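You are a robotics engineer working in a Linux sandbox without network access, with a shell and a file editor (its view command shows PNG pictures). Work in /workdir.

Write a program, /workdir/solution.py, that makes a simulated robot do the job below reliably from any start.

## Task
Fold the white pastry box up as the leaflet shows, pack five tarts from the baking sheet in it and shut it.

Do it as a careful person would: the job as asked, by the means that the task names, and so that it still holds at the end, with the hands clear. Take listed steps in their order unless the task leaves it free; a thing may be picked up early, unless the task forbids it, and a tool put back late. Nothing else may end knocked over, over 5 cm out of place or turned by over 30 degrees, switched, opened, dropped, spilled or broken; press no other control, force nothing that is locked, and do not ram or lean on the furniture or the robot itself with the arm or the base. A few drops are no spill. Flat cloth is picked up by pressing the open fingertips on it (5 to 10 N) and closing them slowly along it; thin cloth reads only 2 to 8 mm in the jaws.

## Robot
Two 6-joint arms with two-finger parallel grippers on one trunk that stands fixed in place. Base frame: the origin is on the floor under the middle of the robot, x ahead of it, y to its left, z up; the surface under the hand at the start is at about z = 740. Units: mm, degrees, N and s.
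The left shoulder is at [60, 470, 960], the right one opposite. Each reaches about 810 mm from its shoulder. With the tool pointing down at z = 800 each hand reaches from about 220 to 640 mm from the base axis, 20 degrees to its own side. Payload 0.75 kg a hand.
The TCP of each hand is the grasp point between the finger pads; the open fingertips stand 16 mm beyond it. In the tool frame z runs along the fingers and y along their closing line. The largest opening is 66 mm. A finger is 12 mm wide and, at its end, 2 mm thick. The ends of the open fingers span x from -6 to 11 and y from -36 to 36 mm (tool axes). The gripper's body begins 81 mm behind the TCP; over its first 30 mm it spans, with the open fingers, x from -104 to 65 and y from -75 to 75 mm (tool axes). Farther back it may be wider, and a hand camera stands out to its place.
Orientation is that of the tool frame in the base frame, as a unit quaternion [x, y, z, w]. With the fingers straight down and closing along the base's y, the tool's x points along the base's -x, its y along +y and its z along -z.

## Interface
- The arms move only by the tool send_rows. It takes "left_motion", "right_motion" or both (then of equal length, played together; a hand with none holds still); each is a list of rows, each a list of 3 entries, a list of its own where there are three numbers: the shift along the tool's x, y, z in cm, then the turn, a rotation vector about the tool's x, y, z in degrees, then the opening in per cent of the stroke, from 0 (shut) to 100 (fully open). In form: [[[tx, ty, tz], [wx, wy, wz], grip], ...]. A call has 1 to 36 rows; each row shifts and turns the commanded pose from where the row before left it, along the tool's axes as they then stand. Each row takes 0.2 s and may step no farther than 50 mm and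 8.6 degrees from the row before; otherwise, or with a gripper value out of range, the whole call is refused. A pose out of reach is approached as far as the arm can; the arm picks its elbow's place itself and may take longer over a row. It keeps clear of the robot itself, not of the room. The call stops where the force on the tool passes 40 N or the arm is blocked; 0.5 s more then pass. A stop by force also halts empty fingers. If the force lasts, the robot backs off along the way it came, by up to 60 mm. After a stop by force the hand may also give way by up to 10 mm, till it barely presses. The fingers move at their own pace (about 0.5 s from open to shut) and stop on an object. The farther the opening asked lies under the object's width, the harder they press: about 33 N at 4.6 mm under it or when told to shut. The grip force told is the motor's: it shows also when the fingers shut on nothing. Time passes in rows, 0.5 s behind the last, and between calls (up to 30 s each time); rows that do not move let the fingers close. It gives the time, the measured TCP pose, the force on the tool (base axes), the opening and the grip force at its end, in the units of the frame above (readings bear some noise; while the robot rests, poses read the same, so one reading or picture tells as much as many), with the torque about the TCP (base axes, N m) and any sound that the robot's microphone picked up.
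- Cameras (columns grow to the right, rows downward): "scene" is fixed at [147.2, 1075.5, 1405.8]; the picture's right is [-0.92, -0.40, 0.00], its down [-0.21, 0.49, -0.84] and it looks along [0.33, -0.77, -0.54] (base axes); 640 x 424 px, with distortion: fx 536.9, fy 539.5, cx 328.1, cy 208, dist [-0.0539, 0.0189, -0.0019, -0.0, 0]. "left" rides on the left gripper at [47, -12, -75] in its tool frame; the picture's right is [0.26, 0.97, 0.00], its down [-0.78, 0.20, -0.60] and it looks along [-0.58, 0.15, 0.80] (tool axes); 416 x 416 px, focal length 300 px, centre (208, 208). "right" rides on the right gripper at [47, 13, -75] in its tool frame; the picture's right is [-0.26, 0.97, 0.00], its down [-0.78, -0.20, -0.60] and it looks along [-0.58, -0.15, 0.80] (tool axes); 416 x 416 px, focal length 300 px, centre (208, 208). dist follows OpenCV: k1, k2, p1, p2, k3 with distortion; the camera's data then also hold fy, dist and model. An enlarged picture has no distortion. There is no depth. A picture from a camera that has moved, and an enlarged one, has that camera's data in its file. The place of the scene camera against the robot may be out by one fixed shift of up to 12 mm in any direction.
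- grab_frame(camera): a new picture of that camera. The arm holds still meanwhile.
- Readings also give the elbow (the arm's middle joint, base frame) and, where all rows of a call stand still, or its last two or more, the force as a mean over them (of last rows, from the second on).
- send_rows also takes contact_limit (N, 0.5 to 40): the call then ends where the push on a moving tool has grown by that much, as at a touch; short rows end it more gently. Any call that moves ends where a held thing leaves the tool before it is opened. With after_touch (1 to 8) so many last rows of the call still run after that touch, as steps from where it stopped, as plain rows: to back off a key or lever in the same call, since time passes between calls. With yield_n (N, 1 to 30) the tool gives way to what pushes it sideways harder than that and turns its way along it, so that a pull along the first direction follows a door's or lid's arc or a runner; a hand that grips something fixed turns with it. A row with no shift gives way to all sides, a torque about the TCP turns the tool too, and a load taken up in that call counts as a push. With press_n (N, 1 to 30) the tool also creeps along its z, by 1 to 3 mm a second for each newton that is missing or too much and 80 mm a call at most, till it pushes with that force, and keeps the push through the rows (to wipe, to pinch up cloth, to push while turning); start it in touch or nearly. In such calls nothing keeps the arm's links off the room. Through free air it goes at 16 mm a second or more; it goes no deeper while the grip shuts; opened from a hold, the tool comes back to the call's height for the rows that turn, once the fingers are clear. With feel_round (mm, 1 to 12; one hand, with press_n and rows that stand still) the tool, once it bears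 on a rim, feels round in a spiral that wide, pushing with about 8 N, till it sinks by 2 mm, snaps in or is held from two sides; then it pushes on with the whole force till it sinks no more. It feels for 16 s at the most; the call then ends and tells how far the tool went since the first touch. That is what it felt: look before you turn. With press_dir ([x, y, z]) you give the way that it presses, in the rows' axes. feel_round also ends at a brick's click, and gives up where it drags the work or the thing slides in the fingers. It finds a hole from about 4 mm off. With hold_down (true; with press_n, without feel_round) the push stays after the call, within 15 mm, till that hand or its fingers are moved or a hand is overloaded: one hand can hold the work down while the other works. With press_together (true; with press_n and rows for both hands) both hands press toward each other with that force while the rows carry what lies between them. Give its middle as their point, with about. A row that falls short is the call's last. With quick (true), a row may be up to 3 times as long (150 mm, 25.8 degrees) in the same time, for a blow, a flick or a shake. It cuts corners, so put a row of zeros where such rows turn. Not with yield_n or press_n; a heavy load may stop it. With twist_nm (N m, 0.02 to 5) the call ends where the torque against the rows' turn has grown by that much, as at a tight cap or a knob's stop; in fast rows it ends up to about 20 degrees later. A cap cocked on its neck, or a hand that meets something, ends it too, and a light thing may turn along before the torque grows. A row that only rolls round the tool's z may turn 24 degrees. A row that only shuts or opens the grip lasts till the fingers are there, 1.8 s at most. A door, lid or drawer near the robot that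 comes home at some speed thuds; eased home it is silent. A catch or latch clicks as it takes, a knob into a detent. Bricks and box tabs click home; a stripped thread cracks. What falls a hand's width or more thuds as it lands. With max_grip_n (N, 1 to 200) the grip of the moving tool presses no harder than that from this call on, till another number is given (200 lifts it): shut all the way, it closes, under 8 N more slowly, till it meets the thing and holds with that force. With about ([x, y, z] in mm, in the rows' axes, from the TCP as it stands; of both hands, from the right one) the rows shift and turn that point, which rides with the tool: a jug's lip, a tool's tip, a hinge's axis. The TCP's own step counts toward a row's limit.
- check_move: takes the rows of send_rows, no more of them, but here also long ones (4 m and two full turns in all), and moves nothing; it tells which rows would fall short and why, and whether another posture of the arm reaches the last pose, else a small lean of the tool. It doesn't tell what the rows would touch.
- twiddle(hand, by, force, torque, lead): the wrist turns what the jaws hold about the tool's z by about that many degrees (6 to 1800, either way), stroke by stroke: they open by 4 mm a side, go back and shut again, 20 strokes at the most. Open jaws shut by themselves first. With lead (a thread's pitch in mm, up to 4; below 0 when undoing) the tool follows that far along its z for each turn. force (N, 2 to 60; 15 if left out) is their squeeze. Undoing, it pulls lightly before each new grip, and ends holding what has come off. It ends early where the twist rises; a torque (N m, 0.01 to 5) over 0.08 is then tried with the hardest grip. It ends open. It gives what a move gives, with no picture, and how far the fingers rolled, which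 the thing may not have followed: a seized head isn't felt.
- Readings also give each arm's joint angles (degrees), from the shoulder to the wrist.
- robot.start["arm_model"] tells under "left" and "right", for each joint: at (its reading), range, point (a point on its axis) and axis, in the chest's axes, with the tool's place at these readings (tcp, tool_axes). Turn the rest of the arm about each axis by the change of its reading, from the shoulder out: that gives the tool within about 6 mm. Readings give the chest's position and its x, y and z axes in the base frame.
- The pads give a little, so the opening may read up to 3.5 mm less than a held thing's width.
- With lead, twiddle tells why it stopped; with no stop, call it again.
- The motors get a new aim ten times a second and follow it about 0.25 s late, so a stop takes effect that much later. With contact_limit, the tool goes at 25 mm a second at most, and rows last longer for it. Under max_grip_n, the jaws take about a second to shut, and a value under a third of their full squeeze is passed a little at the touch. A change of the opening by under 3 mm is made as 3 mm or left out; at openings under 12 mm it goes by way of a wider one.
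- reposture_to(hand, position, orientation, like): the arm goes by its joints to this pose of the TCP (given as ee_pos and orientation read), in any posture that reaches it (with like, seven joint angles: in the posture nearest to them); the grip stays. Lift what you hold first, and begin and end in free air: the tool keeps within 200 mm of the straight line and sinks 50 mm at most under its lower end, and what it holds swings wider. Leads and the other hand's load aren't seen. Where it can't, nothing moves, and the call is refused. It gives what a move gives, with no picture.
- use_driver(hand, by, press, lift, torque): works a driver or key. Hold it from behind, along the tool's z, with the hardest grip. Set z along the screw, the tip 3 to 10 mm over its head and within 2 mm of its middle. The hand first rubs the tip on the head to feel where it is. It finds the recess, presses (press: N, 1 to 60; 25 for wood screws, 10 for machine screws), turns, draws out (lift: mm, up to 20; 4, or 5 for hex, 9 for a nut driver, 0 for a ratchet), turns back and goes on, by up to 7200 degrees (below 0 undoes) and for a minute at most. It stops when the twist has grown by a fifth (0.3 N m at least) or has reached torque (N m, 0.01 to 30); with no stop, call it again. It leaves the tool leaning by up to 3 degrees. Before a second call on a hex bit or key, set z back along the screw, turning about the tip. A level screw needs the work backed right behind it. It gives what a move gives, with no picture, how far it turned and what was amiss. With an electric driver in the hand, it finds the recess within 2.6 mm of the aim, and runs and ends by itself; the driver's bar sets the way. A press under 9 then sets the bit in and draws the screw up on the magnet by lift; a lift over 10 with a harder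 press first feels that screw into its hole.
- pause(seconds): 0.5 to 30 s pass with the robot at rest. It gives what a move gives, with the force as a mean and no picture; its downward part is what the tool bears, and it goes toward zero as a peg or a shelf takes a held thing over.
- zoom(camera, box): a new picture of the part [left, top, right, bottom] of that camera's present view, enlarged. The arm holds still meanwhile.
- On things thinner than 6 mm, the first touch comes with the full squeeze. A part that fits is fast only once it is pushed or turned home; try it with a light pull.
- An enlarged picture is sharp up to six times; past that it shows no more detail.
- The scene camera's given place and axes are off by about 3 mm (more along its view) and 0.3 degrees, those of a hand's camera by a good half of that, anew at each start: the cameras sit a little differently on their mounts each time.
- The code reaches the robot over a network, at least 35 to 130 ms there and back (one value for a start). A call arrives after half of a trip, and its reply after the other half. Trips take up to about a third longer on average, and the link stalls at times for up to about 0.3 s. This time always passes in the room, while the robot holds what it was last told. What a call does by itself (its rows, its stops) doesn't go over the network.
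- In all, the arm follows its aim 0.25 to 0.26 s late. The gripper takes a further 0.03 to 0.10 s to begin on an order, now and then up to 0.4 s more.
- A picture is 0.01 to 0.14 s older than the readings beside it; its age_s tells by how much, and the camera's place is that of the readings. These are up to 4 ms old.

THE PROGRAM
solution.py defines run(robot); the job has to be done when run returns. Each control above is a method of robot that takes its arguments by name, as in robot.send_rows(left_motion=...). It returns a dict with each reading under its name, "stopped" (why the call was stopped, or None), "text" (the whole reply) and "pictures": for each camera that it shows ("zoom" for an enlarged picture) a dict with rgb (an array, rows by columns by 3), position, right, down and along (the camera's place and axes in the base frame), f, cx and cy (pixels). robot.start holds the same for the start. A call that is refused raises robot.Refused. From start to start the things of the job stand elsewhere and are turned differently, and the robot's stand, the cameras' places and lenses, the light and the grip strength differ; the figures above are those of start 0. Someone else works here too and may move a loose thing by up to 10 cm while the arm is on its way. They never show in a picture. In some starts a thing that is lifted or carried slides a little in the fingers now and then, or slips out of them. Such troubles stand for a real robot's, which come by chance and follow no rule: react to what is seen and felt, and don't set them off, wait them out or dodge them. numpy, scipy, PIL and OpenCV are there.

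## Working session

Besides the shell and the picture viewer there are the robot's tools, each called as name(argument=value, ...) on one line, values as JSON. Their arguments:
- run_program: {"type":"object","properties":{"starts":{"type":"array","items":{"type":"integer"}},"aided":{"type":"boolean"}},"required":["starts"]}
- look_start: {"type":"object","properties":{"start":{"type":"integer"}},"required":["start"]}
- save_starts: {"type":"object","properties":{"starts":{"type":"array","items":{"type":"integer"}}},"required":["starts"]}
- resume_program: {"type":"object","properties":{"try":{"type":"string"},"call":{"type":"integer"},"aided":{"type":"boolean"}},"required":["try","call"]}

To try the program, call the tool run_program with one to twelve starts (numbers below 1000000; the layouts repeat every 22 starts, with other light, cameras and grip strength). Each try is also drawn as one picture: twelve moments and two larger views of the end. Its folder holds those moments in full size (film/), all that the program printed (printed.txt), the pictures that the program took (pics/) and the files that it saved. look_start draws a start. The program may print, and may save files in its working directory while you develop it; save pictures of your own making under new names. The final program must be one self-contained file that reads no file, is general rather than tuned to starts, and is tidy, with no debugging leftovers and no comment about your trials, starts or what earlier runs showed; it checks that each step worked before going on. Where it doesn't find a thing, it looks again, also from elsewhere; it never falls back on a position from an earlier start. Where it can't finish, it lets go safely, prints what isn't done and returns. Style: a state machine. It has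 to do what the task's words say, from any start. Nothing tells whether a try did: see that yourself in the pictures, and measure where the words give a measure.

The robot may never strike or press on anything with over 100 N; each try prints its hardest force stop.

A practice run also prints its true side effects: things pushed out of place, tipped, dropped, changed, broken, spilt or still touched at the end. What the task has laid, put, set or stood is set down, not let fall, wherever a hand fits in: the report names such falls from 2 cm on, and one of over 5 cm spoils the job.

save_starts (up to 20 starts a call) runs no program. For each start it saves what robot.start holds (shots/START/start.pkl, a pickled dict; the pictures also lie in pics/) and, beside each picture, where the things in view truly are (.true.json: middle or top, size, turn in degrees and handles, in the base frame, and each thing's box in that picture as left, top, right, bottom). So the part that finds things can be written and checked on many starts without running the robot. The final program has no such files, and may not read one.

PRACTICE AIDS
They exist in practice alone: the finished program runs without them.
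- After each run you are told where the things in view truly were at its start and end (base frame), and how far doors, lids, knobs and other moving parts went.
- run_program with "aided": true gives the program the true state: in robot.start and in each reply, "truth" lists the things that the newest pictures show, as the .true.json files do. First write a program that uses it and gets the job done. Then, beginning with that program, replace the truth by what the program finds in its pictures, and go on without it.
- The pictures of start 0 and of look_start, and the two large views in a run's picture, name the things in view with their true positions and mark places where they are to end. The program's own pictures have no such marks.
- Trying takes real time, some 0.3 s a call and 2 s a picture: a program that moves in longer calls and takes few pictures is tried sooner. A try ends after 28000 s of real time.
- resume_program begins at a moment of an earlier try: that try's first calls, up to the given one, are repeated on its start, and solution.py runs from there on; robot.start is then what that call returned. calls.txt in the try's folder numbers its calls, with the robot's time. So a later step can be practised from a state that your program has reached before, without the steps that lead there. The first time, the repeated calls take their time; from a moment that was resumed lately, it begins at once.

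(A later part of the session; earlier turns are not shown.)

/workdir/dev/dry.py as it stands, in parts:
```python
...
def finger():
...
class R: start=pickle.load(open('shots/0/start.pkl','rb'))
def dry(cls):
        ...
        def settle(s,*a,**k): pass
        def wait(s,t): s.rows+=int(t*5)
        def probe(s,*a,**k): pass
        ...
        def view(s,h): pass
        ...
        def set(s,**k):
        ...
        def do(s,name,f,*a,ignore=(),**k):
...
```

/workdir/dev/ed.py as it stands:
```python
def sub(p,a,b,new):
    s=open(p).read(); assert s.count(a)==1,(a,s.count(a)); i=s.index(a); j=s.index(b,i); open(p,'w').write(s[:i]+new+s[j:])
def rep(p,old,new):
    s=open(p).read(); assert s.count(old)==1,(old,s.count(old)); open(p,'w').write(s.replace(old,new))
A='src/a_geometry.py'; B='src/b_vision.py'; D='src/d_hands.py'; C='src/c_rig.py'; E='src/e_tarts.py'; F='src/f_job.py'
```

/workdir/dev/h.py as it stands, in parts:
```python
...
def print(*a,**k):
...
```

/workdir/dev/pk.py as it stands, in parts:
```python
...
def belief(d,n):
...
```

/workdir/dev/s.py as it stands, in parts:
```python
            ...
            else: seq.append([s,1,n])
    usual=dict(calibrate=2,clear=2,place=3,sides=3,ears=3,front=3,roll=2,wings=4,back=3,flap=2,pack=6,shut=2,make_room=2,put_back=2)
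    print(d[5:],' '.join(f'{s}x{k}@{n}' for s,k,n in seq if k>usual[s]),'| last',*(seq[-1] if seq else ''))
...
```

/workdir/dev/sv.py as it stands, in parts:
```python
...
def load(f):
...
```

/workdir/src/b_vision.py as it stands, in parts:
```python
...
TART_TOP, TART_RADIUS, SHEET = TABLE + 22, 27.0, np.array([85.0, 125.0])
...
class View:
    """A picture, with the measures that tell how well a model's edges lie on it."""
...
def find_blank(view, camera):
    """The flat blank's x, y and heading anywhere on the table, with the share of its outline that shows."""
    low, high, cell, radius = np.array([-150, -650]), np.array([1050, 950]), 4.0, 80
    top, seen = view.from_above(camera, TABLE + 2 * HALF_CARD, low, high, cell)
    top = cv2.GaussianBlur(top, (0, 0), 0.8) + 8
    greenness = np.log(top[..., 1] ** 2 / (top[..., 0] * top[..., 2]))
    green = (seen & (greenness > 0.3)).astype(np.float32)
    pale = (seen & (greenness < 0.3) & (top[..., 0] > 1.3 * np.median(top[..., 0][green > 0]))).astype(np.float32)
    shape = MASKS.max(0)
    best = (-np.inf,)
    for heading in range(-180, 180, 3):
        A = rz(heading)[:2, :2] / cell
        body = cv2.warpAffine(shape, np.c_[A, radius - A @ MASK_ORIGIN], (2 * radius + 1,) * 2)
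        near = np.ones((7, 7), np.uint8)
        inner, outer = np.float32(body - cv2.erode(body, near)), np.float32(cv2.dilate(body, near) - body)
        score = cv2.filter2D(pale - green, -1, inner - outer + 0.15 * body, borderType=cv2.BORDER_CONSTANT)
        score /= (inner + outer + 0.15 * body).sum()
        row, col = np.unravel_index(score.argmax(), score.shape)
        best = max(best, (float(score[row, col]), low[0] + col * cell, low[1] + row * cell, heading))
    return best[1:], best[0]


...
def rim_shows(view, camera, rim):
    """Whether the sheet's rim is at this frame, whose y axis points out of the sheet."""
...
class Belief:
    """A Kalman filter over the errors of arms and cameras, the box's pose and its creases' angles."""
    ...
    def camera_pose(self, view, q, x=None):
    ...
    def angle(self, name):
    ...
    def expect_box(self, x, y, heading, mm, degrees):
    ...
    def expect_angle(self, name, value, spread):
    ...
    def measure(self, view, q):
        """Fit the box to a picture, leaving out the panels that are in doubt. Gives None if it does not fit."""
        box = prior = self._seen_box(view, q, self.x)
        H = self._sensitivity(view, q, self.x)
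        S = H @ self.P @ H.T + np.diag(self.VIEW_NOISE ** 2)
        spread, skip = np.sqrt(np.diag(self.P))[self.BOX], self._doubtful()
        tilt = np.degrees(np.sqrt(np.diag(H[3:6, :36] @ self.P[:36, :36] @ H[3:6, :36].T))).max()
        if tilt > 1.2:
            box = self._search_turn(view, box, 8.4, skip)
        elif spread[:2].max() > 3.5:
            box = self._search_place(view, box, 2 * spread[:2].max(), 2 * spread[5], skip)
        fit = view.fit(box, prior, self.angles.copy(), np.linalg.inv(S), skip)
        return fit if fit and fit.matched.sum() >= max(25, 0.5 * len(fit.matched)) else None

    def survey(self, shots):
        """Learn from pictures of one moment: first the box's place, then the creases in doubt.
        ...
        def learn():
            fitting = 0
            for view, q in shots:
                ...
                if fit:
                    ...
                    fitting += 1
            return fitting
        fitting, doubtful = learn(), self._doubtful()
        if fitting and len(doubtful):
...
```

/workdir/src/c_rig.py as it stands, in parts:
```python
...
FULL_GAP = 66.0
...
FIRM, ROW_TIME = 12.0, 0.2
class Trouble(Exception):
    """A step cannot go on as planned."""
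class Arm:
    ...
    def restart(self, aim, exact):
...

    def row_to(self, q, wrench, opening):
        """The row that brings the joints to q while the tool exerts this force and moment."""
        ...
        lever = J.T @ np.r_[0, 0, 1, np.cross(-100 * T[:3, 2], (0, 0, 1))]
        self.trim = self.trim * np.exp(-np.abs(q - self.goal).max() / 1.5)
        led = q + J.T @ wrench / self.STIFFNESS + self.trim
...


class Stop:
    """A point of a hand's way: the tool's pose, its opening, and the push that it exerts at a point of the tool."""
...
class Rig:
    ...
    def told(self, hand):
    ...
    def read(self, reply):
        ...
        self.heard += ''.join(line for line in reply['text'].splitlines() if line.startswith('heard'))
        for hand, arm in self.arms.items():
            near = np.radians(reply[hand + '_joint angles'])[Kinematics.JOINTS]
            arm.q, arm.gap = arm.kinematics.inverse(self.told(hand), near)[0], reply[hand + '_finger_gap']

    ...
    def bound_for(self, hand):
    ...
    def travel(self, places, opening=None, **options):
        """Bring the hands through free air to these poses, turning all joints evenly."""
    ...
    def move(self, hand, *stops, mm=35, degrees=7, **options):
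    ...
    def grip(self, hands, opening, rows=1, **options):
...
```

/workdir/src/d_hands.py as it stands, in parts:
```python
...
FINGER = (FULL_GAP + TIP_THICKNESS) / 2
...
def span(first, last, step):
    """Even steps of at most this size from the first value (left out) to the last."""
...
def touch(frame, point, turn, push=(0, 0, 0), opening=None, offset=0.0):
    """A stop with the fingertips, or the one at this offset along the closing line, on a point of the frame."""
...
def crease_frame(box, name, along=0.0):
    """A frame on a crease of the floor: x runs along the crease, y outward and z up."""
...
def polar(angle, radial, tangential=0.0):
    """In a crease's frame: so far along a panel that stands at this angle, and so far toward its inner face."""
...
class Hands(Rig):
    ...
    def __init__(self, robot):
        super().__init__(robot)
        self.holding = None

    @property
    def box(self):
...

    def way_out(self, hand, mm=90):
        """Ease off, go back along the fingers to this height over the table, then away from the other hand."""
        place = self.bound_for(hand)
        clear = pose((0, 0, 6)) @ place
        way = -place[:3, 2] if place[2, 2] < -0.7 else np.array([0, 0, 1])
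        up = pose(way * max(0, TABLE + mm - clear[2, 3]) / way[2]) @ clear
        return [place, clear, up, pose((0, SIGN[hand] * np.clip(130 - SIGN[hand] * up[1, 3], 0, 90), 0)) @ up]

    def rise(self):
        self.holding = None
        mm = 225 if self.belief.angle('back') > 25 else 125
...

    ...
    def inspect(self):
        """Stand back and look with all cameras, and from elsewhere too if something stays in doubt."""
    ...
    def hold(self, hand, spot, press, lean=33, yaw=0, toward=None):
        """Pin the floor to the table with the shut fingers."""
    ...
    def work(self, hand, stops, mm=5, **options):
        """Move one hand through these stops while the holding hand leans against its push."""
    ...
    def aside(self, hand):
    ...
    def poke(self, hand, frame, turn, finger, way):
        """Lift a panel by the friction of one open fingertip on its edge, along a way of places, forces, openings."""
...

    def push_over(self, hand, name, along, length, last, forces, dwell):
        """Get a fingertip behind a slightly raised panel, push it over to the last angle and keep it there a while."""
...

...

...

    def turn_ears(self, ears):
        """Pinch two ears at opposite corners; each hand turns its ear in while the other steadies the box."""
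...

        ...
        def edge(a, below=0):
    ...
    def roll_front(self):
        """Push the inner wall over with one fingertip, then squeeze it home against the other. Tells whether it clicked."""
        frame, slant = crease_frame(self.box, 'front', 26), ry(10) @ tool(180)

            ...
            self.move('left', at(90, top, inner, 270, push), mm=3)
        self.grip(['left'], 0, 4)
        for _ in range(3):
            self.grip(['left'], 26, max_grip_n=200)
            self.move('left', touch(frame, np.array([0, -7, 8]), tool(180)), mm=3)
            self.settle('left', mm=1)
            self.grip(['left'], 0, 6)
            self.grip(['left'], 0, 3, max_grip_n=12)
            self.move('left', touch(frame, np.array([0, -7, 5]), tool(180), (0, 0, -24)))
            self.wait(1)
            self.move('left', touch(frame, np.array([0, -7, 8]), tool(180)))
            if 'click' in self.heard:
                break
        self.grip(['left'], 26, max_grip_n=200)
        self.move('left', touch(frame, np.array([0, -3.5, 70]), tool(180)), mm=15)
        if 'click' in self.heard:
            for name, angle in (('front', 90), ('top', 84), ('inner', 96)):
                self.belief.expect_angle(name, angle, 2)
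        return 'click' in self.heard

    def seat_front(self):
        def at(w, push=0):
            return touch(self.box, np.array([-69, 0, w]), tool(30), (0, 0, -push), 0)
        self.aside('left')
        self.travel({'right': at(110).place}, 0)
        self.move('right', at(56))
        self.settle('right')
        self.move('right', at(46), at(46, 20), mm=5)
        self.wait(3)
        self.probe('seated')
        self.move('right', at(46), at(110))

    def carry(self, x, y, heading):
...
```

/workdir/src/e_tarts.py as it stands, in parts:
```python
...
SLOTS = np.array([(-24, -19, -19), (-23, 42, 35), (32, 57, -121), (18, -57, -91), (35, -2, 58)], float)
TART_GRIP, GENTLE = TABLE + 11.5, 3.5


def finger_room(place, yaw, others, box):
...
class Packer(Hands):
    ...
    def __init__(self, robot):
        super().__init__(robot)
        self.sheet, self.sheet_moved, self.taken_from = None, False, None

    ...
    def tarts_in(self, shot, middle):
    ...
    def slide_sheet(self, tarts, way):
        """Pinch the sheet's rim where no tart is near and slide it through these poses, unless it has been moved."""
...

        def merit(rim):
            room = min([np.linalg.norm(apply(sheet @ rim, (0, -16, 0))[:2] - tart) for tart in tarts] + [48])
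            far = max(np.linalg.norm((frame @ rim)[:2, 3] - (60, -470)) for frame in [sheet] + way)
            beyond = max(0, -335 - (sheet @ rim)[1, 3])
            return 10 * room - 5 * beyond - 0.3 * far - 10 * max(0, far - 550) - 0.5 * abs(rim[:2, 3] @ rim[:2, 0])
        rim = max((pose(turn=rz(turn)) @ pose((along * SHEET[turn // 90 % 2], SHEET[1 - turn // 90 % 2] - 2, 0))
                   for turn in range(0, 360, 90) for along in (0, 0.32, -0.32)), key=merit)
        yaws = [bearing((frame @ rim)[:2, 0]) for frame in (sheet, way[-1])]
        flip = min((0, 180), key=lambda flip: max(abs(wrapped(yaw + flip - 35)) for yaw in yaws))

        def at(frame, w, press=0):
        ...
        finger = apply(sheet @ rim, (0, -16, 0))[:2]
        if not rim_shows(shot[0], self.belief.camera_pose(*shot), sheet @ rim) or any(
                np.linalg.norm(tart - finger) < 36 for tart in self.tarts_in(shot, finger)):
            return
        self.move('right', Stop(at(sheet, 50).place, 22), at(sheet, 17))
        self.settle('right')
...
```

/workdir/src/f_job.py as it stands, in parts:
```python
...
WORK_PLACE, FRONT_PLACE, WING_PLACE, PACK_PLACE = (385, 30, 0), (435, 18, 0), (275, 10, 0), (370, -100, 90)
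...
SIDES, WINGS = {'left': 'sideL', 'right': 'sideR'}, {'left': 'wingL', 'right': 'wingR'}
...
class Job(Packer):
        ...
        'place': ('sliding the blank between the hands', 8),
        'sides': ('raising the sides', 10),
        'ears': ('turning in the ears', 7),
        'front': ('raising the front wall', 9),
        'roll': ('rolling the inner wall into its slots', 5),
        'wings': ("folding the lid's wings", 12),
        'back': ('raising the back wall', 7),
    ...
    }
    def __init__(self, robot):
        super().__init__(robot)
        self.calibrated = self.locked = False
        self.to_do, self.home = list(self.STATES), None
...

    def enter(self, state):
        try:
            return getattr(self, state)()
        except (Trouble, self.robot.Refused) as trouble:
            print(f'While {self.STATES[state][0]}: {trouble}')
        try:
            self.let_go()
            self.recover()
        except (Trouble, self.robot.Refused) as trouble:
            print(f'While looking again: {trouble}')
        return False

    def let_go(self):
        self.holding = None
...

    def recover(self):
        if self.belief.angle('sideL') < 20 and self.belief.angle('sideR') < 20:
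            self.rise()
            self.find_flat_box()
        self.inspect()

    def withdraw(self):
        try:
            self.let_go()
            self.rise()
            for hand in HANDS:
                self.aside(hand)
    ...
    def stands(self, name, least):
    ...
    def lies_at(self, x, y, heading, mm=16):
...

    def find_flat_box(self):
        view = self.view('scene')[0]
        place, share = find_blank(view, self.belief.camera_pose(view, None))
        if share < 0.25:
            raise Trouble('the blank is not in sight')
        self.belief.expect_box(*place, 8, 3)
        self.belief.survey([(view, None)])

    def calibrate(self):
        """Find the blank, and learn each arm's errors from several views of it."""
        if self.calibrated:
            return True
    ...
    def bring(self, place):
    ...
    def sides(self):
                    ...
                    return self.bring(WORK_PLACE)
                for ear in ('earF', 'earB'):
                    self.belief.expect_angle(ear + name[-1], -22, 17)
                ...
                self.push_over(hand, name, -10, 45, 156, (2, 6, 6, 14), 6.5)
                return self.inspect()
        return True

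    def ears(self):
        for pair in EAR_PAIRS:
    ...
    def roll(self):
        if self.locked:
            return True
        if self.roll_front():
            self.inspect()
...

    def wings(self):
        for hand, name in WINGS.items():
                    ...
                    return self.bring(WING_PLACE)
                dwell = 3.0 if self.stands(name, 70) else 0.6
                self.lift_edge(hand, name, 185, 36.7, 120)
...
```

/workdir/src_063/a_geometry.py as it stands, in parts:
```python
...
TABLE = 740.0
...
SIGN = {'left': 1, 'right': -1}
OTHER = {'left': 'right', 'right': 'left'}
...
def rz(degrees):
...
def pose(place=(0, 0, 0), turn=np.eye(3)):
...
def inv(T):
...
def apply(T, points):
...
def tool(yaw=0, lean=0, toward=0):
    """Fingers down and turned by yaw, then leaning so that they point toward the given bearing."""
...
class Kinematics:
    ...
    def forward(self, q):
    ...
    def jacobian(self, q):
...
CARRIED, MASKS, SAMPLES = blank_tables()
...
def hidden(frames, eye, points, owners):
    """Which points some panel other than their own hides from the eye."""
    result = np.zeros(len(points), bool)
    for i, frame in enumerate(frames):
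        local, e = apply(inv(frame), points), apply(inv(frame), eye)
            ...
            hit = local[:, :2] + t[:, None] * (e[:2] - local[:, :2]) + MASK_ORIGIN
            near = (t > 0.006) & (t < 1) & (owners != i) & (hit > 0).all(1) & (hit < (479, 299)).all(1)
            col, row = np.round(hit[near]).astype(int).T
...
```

View /workdir/dev/v.png

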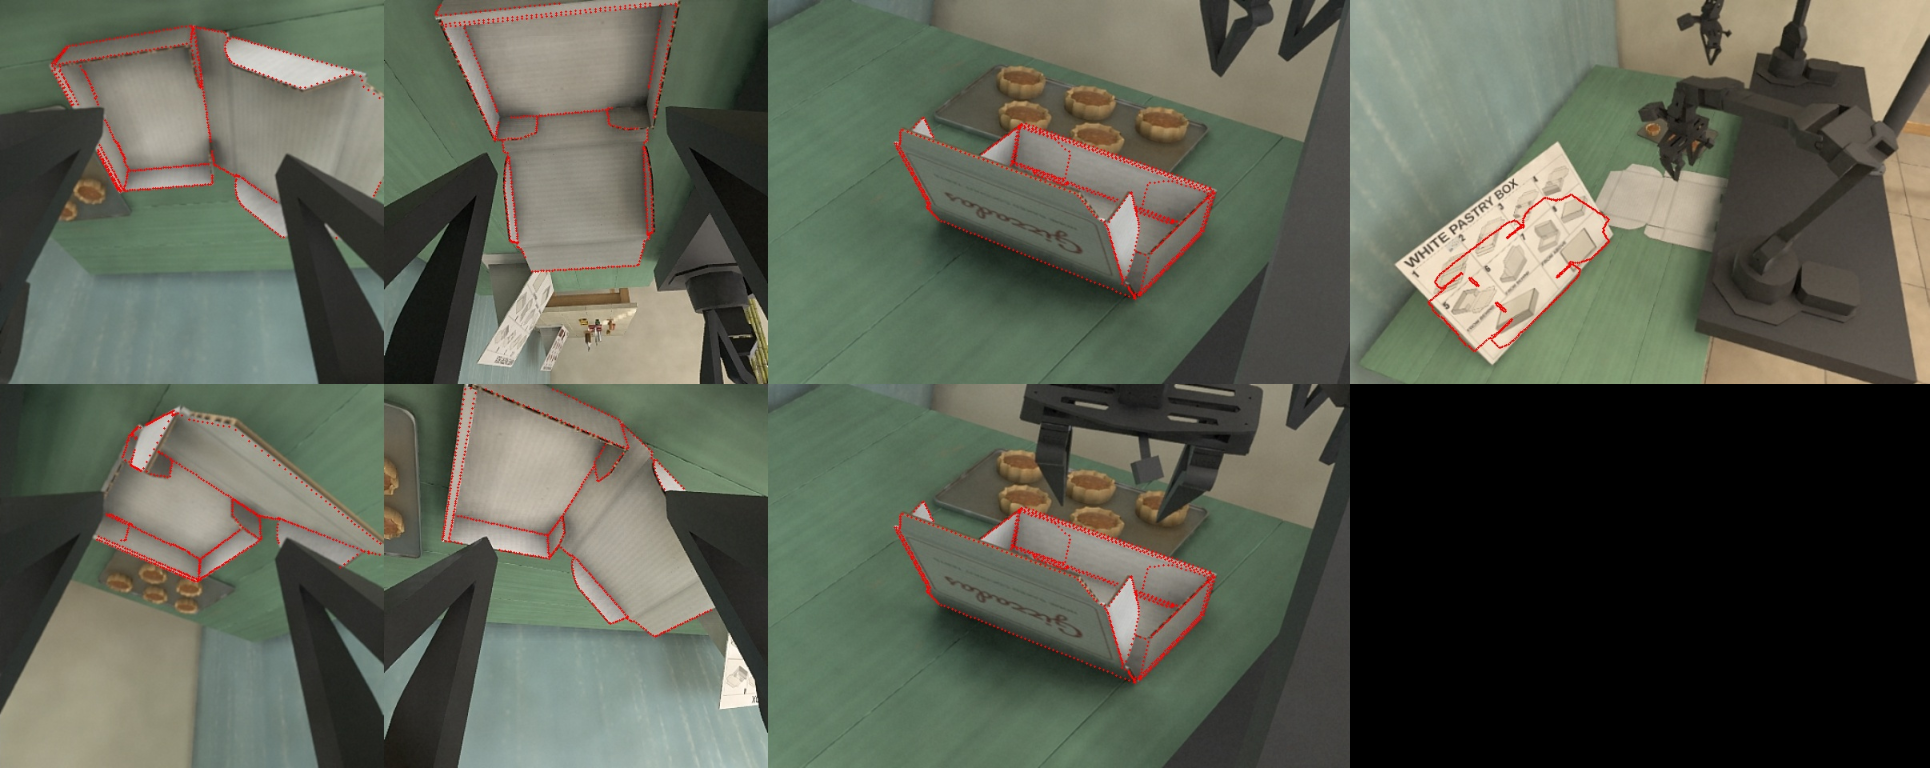

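```bash
cd /workdir && python - <<'E'
exec(open('dev/ed.py').read())
rep(A,"    result = np.zeros(len(points), bool)\n","    result, distance = np.zeros(len(points), bool), np.linalg.norm(eye - points, axis=1)\n")
rep(A,"near = (t > 0.006) &","near = (t * distance > 2) &")
E
cat > dev/share.py <<'E'
# share.py run : matched share of every fit in first-pass surveys, split by whether the prior box was right
import sys; sys.path.insert(0,'dev')
from sv import *
import sv
from multiprocessing import Pool
def one(f):
    b,shots,known=load(f); c=known['white pastry box']; out=[]; _fit=View.fit
    def fit(v,*a):
        r=_fit(v,*a)
        if r: out.append((v.camera[0],int(r.matched.sum()),len(r.matched),len(a[-1])))
        return r
    View.fit=fit; good=np.linalg.norm(b.x[b.BOX][:2]-c['centre'][:2])<25; stage='lid' if b.angle('back')>25 else 'tray' if b.angle('inner')>80 else 'flat'
    for v,q in shots: b.measure(v,q)
    View.fit=_fit
    return f,good,stage,out
fs=[]; last=None
for f in sorted(glob.glob(f'runs/{sys.argv[1]}*/survey*.pkl')):
    k=pickle.load(open(f,'rb'))['shots'][-1][1]['rgb'].sum()
    if k!=last: fs.append(f)
    last=k
R=Pool(2).map(one,fs); pickle.dump(R,open('dev/share.pkl','wb'))
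for good in (True,False):
  for stage in ('flat','tray','lid'):
    for cam in 'lrs':
        s=np.array([(m/n,m) for f,g,st,o in R if g==good and st==stage for c,m,n,k in o if c==cam])
        if len(s): print(good,stage,cam,len(s),(100*np.percentile(s[:,0],[0,5,25,50,95,100])).round(),np.percentile(s[:,1],[0,5,50,100]).round())
E
time OMP_NUM_THREADS=1 python dev/share.py 064
```

```text
True flat l 133 [ 60.  67.  74.  83. 100. 100.] [154. 192. 266. 402.]
True flat r 133 [ 43.  63.  82.  89.  99. 100.] [110. 155. 233. 385.]
True flat s 133 [ 48.  67.  80.  87.  99. 100.] [ 93. 127. 325. 497.]
True tray l 47 [70. 73. 78. 82. 88. 89.] [165. 183. 219. 363.]
True tray r 47 [65. 69. 80. 84. 92. 93.] [160. 176. 232. 315.]
True tray s 47 [51. 67. 73. 80. 91. 91.] [222. 242. 390. 504.]
True lid l 78 [39. 41. 46. 57. 75. 83.] [ 86.  91. 179. 351.]
True lid r 78 [32. 39. 62. 75. 81. 86.] [ 69.  84. 212. 358.]
True lid s 78 [46. 58. 64. 73. 87. 92.] [ 73.  92. 168. 445.]
False flat l 7 [10. 10. 11. 19. 52. 64.] [ 25.  25.  55. 174.]
False flat r 7 [10. 11. 17. 27. 36. 36.] [25. 30. 75. 90.]
False flat s 7 [ 7.  9. 15. 19. 26. 27.] [16. 21. 60. 91.]
False tray l 114 [ 2.  3.  5.  7. 15. 18.] [ 4.  8. 17. 45.]
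False tray r 114 [ 1.  2.  4.  6. 10. 15.] [ 2.  6. 17. 37.]
False tray s 114 [ 1.  2.  3.  4.  9. 10.] [ 6. 12. 22. 44.]
real	3m22.609s
user	6m1.403s
sys	0m31.093s
```

```bash
cd /workdir && python dev/l.py 064_start14 back,flap,pack 150 m; python dev/sv.py 064_start14 62; python dev/l.py 064_start6 put_back,make_room 150; ls runs/064_start6/pics | tail -4
```

```text
## 064_start14
M389 [370 -100 90][367,-99,90] ; M415 [372 -106 89][370,-99,89] earBR=90 back=43(seen 35) lid=6(seen 17); M436 [372 -112 90][370,-104,90] flap=46(seen 28); M458 [373 -119 90][371,-111,90] ; M482 [374 -113 90][371,-111,90] ; M510 [374 -113 90][371,-111,90] ; M540 [374 -113 90][371,-111,90] ; M568 [374 -113 90][371,-111,90] ; M588 [374 -113 90][371,-111,90] ; M591 [374 -113 90][371,-111,90] ; 
3 box[ 373. -105.   90.][370,-104,90] sideL=90(89) sideR=91(91) earFL=90(90) earFR=90(89) earBL=88(87) earBR=90(88) front=89(89) top=88(84) inner=91(96) back=44(43) lid=7(8) flap=46(45) wingL=91(90) wingR=90(90) 2.4s
## 064_start6
M647 [380 200 88][379,203,89] 
 105 look_down [466 -298] 
M651 [380 200 88][379,203,89] 
 106 look_down [468 -298] 
M655 [380 200 88][379,203,89] 
 107 look_down [468 -298] 
M659 [380 200 88][379,203,89] 
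 108 look_down [468 -298] 
M663 [380 200 88][379,203,89] 
 109 look_down [467 -298] 
M667 [380 200 88][379,203,89] 
 110 look_down [468 -298] 
PRINT Not done: putting the baking sheet back
END 1021.3 box[380 200 88][379,203,89] sideL=90 sideR=89 earFL=90 earFR=90 earBL=89 earBR=89 front=89 top=89(seen 85) inner=90(seen 94) back=87 lid=91


709_right.json
709_right.png
711_right.json
711_right.png
```

View /workdir/dev/v.png

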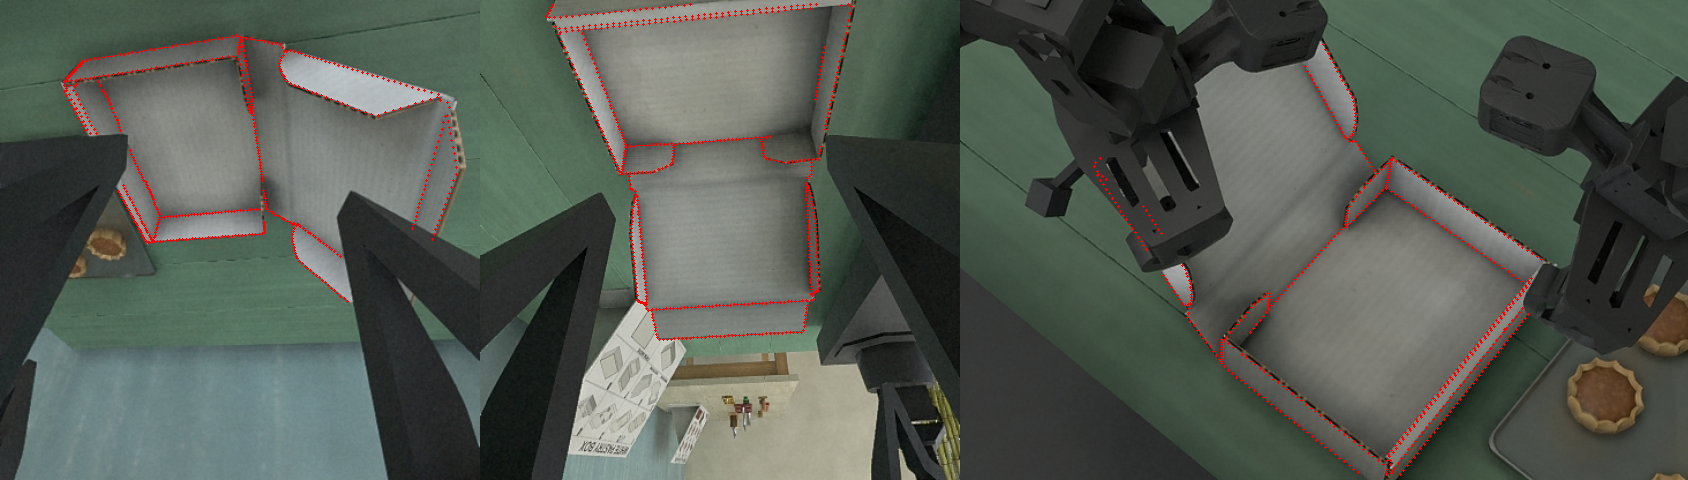

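```bash
cd /workdir && cat > dev/rim.py <<'E'
import sys; sys.path.insert(0,'dev')
from pk import *
import json
def shot_of(d,name,B):
    j=json.load(open(f'{d}/pics/{name}.json')); j['rgb']=cv2.imread(f'{d}/pics/{name}.png')[...,::-1].copy(); h=name.split('_')[1]
    return j,h
if __name__=='__main__':
    d='runs/064_start6'; print(open(d+'/pics/711_right.json').read()[:400])
    a,b=[cv2.imread(f'{d}/pics/{n}_right.png') for n in (709,711)]; cv2.imwrite('dev/v.png',np.hstack([a,b]))
E
python dev/rim.py
```

```text
{"position": [420.7, -370.9, 949.1], "right": [0.2895, 0.9564, 0.0369], "down": [0.7563, -0.2522, 0.6037], "along": [0.5867, -0.1469, -0.7963], "f": 299.5, "cx": 208.0, "cy": 208.0, "age_s": 0.042}
```

View /workdir/dev/v.png

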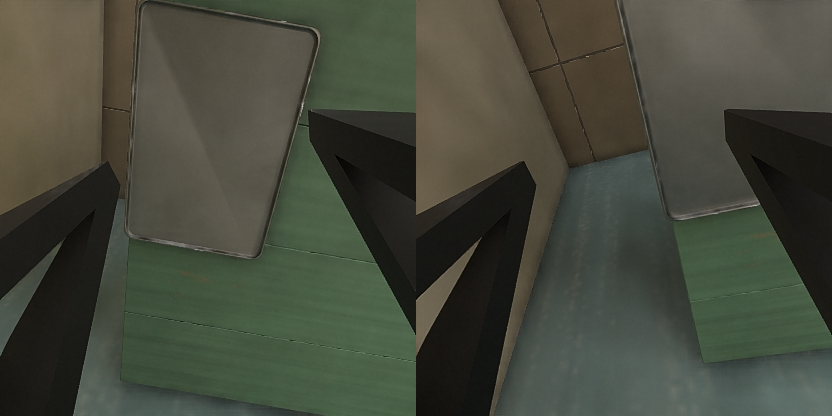

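```bash
cd /workdir; cat runs/064_start*/printed.txt | sort | uniq -c | cut -c1-200 | head; python dev/l.py 064 place 150 | grep -v survey | sed 's/dragged//; s/array//g; s/ l:.*//; s/, -\?0\])/)/g; s/^ [0-9]* //' | tr '\n' ' ' | sed 's/##/\n/g; s/064_start//g; s/  */ /g' | cut -c1-330;  python dev/l.py 064_start15 sides 160 | grep -v survey | head -14
```

```text
 0 [([-1., -1.)] [387,35,-8] M59 [387 31 -8][387,35,-8] [([1., 0.), ([-3., -6.)] [387,38,-3] [([-1., -2.), ([-3., -5.)] [387,37,-3] [([-0., 0.), ([-2., -1.)] [387,34,-2] M77 [386 30 -3][386,34,-2] 
 1 [([-10., -9.)] [396,41,4] [([-4., -1.)] [390,33,4] M60 [390 32 4][388,34,4] 
 11 [([-4., -4.)] [395,31,21] [([-4., -2.)] [396,29,21] [([-4., -2.)] [396,29,21] M66 [390 30 21][395,29,21] [([-3., -5.), ([-4., 9.)] [396,18,6] [([-5., -5.), ([-4., 7.)] [396,19,5] [([-6., -6.), ([-3., 1.)] [396,23,4] M85 [386 29 3][390,29,3] 
 13 [([-3., -6.)] [393,44,-29] [([-4., -2.)] [394,39,-29] [([-4., -0.)] [394,38,-29] M64 [383 40 -29][389,41,-29] [([-1., 5.), ([-3., -8.)] [395,43,-11] [([-5., 2.), ([-3., -5.)] [396,42,-10] [([-4., 3.), ([-2., -2.)] [396,40,-10] M83 [389 37 -9][394,38,-10] [([-2., 4.), ([-7., -10.)] [396,39,-6] [([-4., 3.), ([-7., -7.)] [397,3
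 14 [([3., -1.)] [378,30,19] M58 [381 30 19][378,31,19] [([-3., -8.), ([-2., 6.)] [384,25,10] [([-6., -6.), ([-1., 4.)] [385,26,9] [([-7., -4.), ([-2., 2.)] [386,27,9] M77 [390 29 9][387,30,9] [([-3., -5.), ([-3., 7.)] [387,25,4] [([-4., -5.), ([-3., 5.)] [388,26,3] [([-5., -5.), ([-3., 1.)] [388,27,3] M96 [388 26 3][386,27,3] 
 15 [([-6., -4.)] [387,41,6] [([-5., -3.)] [387,40,6] [([-5., -1.)] [387,38,6] M63 [382 34 6][380,36,6] [([-2., -5.), ([-2., 6.)] [385,27,3] [([-4., -4.), ([-2., 5.)] [386,28,2] [([-5., -4.), ([-3., 4.)] [386,29,2] M82 [387 29 2][385,30,2] 
 16 [([-5., -4.)] [392,35,-10] [([-5., -3.)] [393,35,-10] [([-5., -3.)] [392,34,-10] M66 [387 34 -10][389,33,-10] [([-4., 4.), ([-8., -8.)] [391,35,-8] [([-4., 4.), ([-8., -8.)] [391,35,-8] [([-4., 4.), ([-6., -3.)] [390,34,-8] M85 [385 35 -6][388,34,-6] [([-1., 1.), ([-5., -7.)] [391,34,-4] [([-2., 1.), ([-5., -6.)] [391,34,-4]
 17 [([5., -0.)] [381,31,4] [([1., 2.)] [384,28,4] M62 [382 32 4][383,30,4] 
 19 [([-10., -9.)] [397,40,2] [([-8., -5.)] [395,36,2] [([3., 4.)] [384,27,2] M66 [381 28 2][382,28,2] 
 4 [([-3., -6.)] [389,55,7] [([-4., -2.)] [389,51,7] M62 [389 51 6][388,53,7] [([-2., -7.), ([0., 7.)] [389,31,3] [([-4., -5.), ([-0., 6.)] [390,32,2] [([-5., -2.), ([-3., 1.)] [391,33,2] M81 [391 32 2][390,34,2] 
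 6 [([-9., -8.)] [394,43,7] [([-7., -5.)] [392,39,7] [([1., 2.)] [384,33,7] M63 [384 30 6][384,34,7] [([1., -5.), ([-1., 5.)] [384,31,5] [([-2., -2.), ([-1., 3.)] [385,32,4] M78 [385 28 3][384,32,4] 
 9 [([-2., -1.)] [391,30,6] M83 [388 33 6][390,32,6] [([-0., -4.), ([0., 7.)] [389,24,3] [([-3., -2.), ([-0., 4.)] [391,25,2] [([-4., -2.), ([-2., 1.)] [391,26,1] M102 [389 28 2][390,26,2] 
## 064_start15
 25 poked [386,30,1] sideL=30 l:[0.6 0.2 1] F[7 -8 -4] g66 r:[1.4 2.6 0.4] F[-1 -2 21] g0
 26 under [386,30,1] l:[0.2 -1 1.4] F[-5 4 4] g66 r:[1.5 2.6 0.4] F[-0 0 21] g0
M105 [389 29 1][387,30,1] sideL=92 earFL=-36 earBL=0(seen -36)
 28 poked [388,32,2] sideL=92 sideR=28 earFL=-36 earBL=-36 l:[1 -2.3 1.3] F[3 -1 20] g0 r:[-0.2 -0.3 -1.5] F[10 10 -4] g66
 29 under [388,32,2] l:[1 -2.3 1.3] F[3 0 21] g0 r:[1.3 0.1 -0.1] F[-5 -5 5] g66
 >> 122 ['stopped in row 23 (right hand): the force on the tool passed its limit at 40 N (the readings are from after the stop); the commanded pose is now the m
PRINT While raising the sides: a move was stopped: stopped in row 23 (right hand): the force on the tool passed its limit at 40 N (the readings are from after t
M130 [396 63 -1][393,64,-1] sideR=75 earFR=-10 earBL=-36 earBR=-10
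 32 dragged [array([-6., -6., -0])] [388,35,0] sideR=75 earFR=-10 earBR=-10 l:[-6 -5.9 1.6] F[-5 14 12] g0
 33 dragged [array([-2., -0., -0])] [384,29,0] l:[-8 -6 1.8] F[-4 13 12] g0
M146 [386 29 -0][384,30,0] 
 35 under [383,32,0] l:[1 -1.5 1.5] F[2 -1 16] g0 r:[0.9 0.4 0] F[-5 -4 5] g66
M163 [385 31 -0][382,32,0] sideR=94 earFR=-41 earBR=-42
```

```bash
cd /workdir && python - <<'E'
exec(open('dev/ed.py').read())
# rig
sub(C,"    def row_to(","        self.trim = self.trim * np.exp",'''    def lever(self, T, J):
        return J.T @ np.r_[0, 0, 1, np.cross(-100 * T[:3, 2], (0, 0, 1))]

    def stopped(self):
        """After a stop the robot commands whatever keeps the arm where it is."""
        sag = self.SAG + self.SAG_PER_MM * self.lever(*self.kinematics.jacobian(self.q))
        self.restart(self.kinematics.forward(self.q + sag), False)

    def row_to(self, q, wrench, opening):
        """The row that brings the joints to q while the tool exerts this force and moment."""
        T, J = self.kinematics.jacobian(q)
        lever = self.lever(T, J)
''')
rep(C,"""                for hand, arm in self.arms.items():
                    arm.restart(self.told(hand), False)
""","""                for arm in self.arms.values():
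                    arm.stopped()
""")
rep(C,"    def lever(self, T, J):","    @staticmethod\n    def lever(T, J):")
# vision
rep(B,"max(25, 0.5 * len(fit.matched))","max(30, 0.4 * len(fit.matched))")
rep(B,"            learn()\n        return fitting","            fitting = max(fitting, learn())\n        return fitting")
rep(B,'''"""The flat blank's x, y and heading anywhere on the table, with the share of its outline that shows."""''','''"""The flat blank's x, y and heading anywhere in the arms' reach, with the share of its outline that shows."""''')
rep(B,"""        score /= (inner + outer + 0.15 * body).sum()
""","""        score *= in_reach / (inner + outer + 0.15 * body).sum()
""")
rep(B,"    shape = MASKS.max(0)\n","""    rows, cols = np.indices(seen.shape)
    shape, in_reach = MASKS.max(0), np.hypot(low[0] + cell * cols - 250, low[1] + cell * rows - 100) < 370
""")
# hands
sub(D,"    def way_out(","    def rise(",'''    def way_out(self, hand, mm=90):
        """Ease off, draw the fingers out, go up to this height over the table, then away from the other hand."""
        place = self.bound_for(hand)
        clear = pose((0, 0, 6)) @ place
        height = max(0, TABLE + mm - clear[2, 3])
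        drawn = clear @ pose((0, 0, -min(height, 60)))
        up = pose((0, 0, clear[2, 3] + height - drawn[2, 3])) @ drawn
        return [place, clear, drawn, up, pose((0, SIGN[hand] * np.clip(130 - SIGN[hand] * up[1, 3], 0, 90), 0)) @ up]

''')
sub(D,"    def push_over(","    def turn_ears(",'''    def pin(self, hand, frame, inside):
        """Have the other hand pin the blank down so far inside a crease."""
        self.aside(hand)
        self.hold(OTHER[hand], apply(inv(self.box) @ frame, (0, -inside, 0))[:2], 16, 28)

    def lift_edge(self, hand, name, along, length, inside):
        """Break a crease by lifting its panel's edge. The panel springs back, but leaves room for a finger."""
        sign, frame = SIGN[hand], crease_frame(self.box, name, along)
        share = np.interp(self.belief.angle(name), (4, 16), (1, 0.7))
        way = [(polar(a, length, -1), (0, share * np.interp(a, (25, 60), (-14, -9)), np.interp(a, (0, 25, 50), (1.5, 2, 0))))
               for a in np.r_[0, 5:19:3, 22:58:5]]
        self.pin(hand, frame, inside)
        self.belief.expect_angle(name, 26, 14)
        self.poke(hand, frame, tool(90 - 90 * sign, 9, -90), sign,
                  way + [(polar(57, length + 6), (0, 0, 0)), (polar(47, length + 18), (0, 0, 0))])

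    def push_over(self, hand, name, along, length, inside, last, forces, dwell):
        """Get a fingertip behind a slightly raised panel, push it over to the last angle and keep it there a while."""
        sign, frame, radius, first = SIGN[hand], crease_frame(self.box, name, along), length - 11, 23

        def at(point, force=(0, 0, 0)):
            return touch(frame, np.array(point, float), tool(90 - 90 * sign, 50, -90), force, FULL_GAP, sign * FINGER)
        self.pin(hand, frame, inside)
        self.travel({hand: at((0, length + 35, 90)).place}, FULL_GAP)
        self.move(hand, at((0, length + 21, 30)), at((0, length + 15, 7)))
        self.settle(hand)
        self.work(hand, [at((0, length + 15, 5)), at((0, length - 5, 5))], 12)
        self.belief.expect_angle(name, 78, 22)
        over = [at(polar(a, radius, -4), polar(a, 0, np.interp(a, (first, 58, 130, last), forces))) for a in span(first, last, 7)]
        back = [at(polar(a, radius, -4)) for a in span(last - 8, 78, 10)]
        self.work(hand, over + over[-1:] * round(dwell / ROW_TIME) + back, 6)
        self.work(hand, [at(polar(78, radius, -4) + (0, 28, w)) for w in (12, 47)], 10)
        self.probe('over')

''')
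sub(D,"        self.grip(['left'], 0, 4)\n","    def seat_front(",'''        self.grip(['left'], 0, 4)
        for _ in range(5):
            try:
                self.push_tabs_home(frame)
            except Trouble as trouble:
                print(f'While pushing the tabs home: {trouble}')
            if 'click' in self.heard:
                break
        self.grip(['left'], 26, 2, max_grip_n=200)
        if 'click' not in self.heard:
            self.move('left', *[at(90, *step, off=2) for step in ((98, 47), (98, 24), (70, 13), (32, 13))], mm=6)
            return False
        for name, angle in (('front', 90), ('top', 86), ('inner', 94)):
            self.belief.expect_angle(name, angle, 2)
        self.locked = True
        self.move('left', touch(frame, np.array([0, -3.5, 70]), tool(180)), mm=15)

    def push_tabs_home(self, frame):
        """Pinch both front walls low down and slide the fingers down on them."""
        def at(w, push=0):
            return touch(frame, np.array([0, -7, w]), tool(180), (0, 0, -push))
        self.grip(['left'], 26, 2, max_grip_n=200)
        self.move('left', at(8), mm=3)
        self.settle('left', mm=1)
        self.grip(['left'], 0, 6)
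        self.grip(['left'], 0, 3, max_grip_n=12)
        self.move('left', at(6, 23.5))
        self.wait(1)
        self.move('left', at(8))

''')
rep(D,"""            self.move('left', *[at(90, *step, off=2) for step in ((98, 47), (98, 24), (70, 13), (32, 13))], mm=6)
            return False
""","""            self.move('left', *[at(90, *step, off=2) for step in ((98, 47), (98, 24), (70, 13), (32, 13))], mm=6)
            raise Trouble('the tabs did not click')
""")
rep(D,"then squeeze it home against the other. Tells whether it clicked.","then squeeze it against the other till its tabs click.")
rep(D,"        self.holding = None\n\n    @property","        self.holding, self.locked = None, False\n\n    @property")
# tarts
sub(E,"        def merit(rim):","        yaws = [",'''        def merit(rim):
            room = min([np.linalg.norm(apply(sheet @ rim, (0, -16, 0))[:2] - tart) for tart in tarts] + [48])
            far = max(np.linalg.norm((frame @ rim)[:2, 3] - (60, -470)) for frame in [sheet] + way)
            beyond = max(0, NEAR_EDGE - (sheet @ rim)[1, 3])
            return 10 * room - 5 * beyond - 0.3 * far - 10 * max(0, far - 550) - 0.5 * abs(rim[:2, 3] @ rim[:2, 0])
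        rim = max((pose(turn=rz(turn)) @ pose((along * SHEET[turn // 90 % 2], SHEET[1 - turn // 90 % 2] - 2, 0))
                   for turn in range(0, 360, 90) for along in (0, 0.32, -0.32)), key=merit)
        if (sheet @ rim)[1, 3] < NEAR_EDGE - 10 and len(way) > 1:
            return self.slide_sheet(tarts, way[:-1])
''')
sub(E,"        if not rim_shows(","        self.move('right', Stop(at(sheet, 50)",'''        camera = self.belief.camera_pose(*shot)
        crowded = any(np.linalg.norm(tart - finger) < 36 for tart in self.tarts_in(shot, finger))
        self.rim_missed = not self.rim_missed and not rim_shows(shot[0], camera, sheet @ rim)
        if self.rim_missed or crowded:
            return
''')
rep(E,"self.sheet, self.sheet_moved, self.taken_from = None, False, None","self.sheet = self.taken_from = None\n        self.sheet_moved = self.rim_missed = False")
rep(E,"TART_GRIP, GENTLE = TABLE + 11.5, 3.5\n","TART_GRIP, GENTLE = TABLE + 11.5, 3.5\nNEAR_EDGE = -335\n")
# job
rep(F,"self.calibrated = self.locked = False","self.calibrated = self.seated = self.lost = False")
sub(F,"    def enter(self","    def let_go(",'''    def enter(self, state):
        try:
            if self.lost:
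                self.recover()
            return getattr(self, state)()
        except (Trouble, self.robot.Refused) as trouble:
            print(f'While {self.STATES[state][0]}: {trouble}')
            self.lost = True

''')
sub(F,"    def recover(self","    def withdraw(",'''    def recover(self):
        """Let go of everything and find the box again."""
        self.let_go()
        self.rise()
        if self.calibrated:
            if max(self.belief.angles) < 15:
                self.find_flat_box()
            self.inspect()
        self.lost = False

''')
sub(F,"    def find_flat_box(","    def calibrate(",'''    def find_flat_box(self):
        for camera in ('scene', 'left', 'right'):
            shot = self.view(camera)
            place, share = find_blank(shot[0], self.belief.camera_pose(*shot))
            if share > 0.2:
                self.belief.expect_box(*place, 8, 3)
                if self.belief.survey([shot]):
                    return
        raise Trouble('the blank is not in sight')

''')
sub(F,"                for ear in ('earF', 'earB'):","    def ears(",'''                if self.stands(name, 19):
                    for ear in ('earF', 'earB'):
                        self.belief.expect_angle(ear + name[-1], -25, 17)
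                    self.push_over(hand, name, -10, 45, 131, 156, (2, 6, 6, 12), 6.5)
                else:
                    self.lift_edge(hand, name, -10, 45, 131)
                return self.inspect()
        return True

''')
sub(F,"        if self.locked:\n            return True\n        if self.roll_front","    def wings(",'''        if self.seated:
            return True
        if not self.lies_at(*FRONT_PLACE, 30):
            return self.bring(FRONT_PLACE)
        if self.locked:
            self.seat_front()
            self.seated = True
        else:
            self.roll_front()
            self.inspect()

''')
sub(F,"                dwell = 3.0 if","                return self.inspect()\n        return True\n\n    def back",'''                if self.stands(name, 22):
                    self.push_over(hand, name, 185, 36.7, 92, 168, (2, 8.5, 9, 13), 3 if self.stands(name, 70) else 0.6)
                else:
                    self.lift_edge(hand, name, 185, 36.7, 120)
''')
rep(F,"('raising the sides', 10)","('raising the sides', 14)"); rep(F,"wings\", 12)","wings\", 15)"); rep(F,"slots', 5)","slots', 6)")
rep('dev/s.py',"sides=3,ears=3,front=3,roll=2,wings=4","sides=5,ears=3,front=3,roll=3,wings=6")
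E
cat > dev/d4.py <<'E'
exec(open('dev/dry.py').read())
g=dry(Job); tray=dict(sideL=88,sideR=84,earFL=90,earFR=90,earBL=90,earBR=90)
def insp(n): g.do('insp '+n,g.inspect)
g.belief.expect_box(385,30,0,1,1); insp('flat')
for h,n in SIDES.items():
    g.do('lift',g.lift_edge,h,n,-10,45,131,ignore=(n,'floor')); g.set(**{n:28}); insp(n); g.do('over',g.push_over,h,n,-10,45,131,156,(2,6,6,12),1,ignore=(n,'floor','earF'+n[-1],'earB'+n[-1])); g.set(**{n:90}); insp(n)
g.set(**tray,front=90,top=84,inner=96); g.belief.expect_box(*WING_PLACE,1,1); insp('wing')
for h,n in WINGS.items():
    g.set(**{n:0}); g.do('lift',g.lift_edge,h,n,185,36.7,120,ignore=(n,'lid')); g.set(**{n:28}); insp(n); g.do('over',g.push_over,h,n,185,36.7,92,168,(2,8.5,9,14),.6,ignore=(n,'lid')); g.set(**{n:92}); insp(n)
E
python dev/d4.py | grep -v '\] $'
cat > dev/fb.py <<'E'
import sys; sys.path.insert(0,'dev')
from rim import *
for d in sorted(glob.glob('runs/064*')):
    f=[f for f in sorted(glob.glob(d+'/pics/*scene.png')) if '/000' not in f][0]; j,h=shot_of(d,f.split('/')[-1][:-4],None); v=View('scene',j); p,s=find_blank(v,v.told); B=Belief(pickle.load(open('shots/0/start.pkl','rb'))); B.expect_box(*p,8,3); fit=B.measure(v,None)
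    print(d[14:],np.round(p),round(s,2),fit and fit.matched.mean().round(2),end='; ')
E
python dev/fb.py
```

```text
lift [80] card=8@22lsideL 
insp sideR [26] card=8@1lsideL 
over [89] card=8@22lsideL 
insp sideR [27] card=8@1lsideL 
0 [318. 114.  -9.] 0.68 1.0; 1 [402. 270.  -3.] 0.79 0.99; 11 [350. 122.  18.] 0.5 0.99; 13 [334. 226. -33.] 0.77 0.98; 14 [302. 122.  18.] 0.68 1.0; 15 [350. 274.   3.] 0.67 0.85; 16 [358. 254. -15.] 0.75 0.99; 17 [318.  82.   3.] 0.67 1.0; 19 [394. 318.  -6.] 0.77 0.99; 4 [382. 338.   3.] 0.77 0.98; 6 [382. 306.   0.] 0.82 0.98; 9 [250. 222.   3.] 0.51 0.94; 
```

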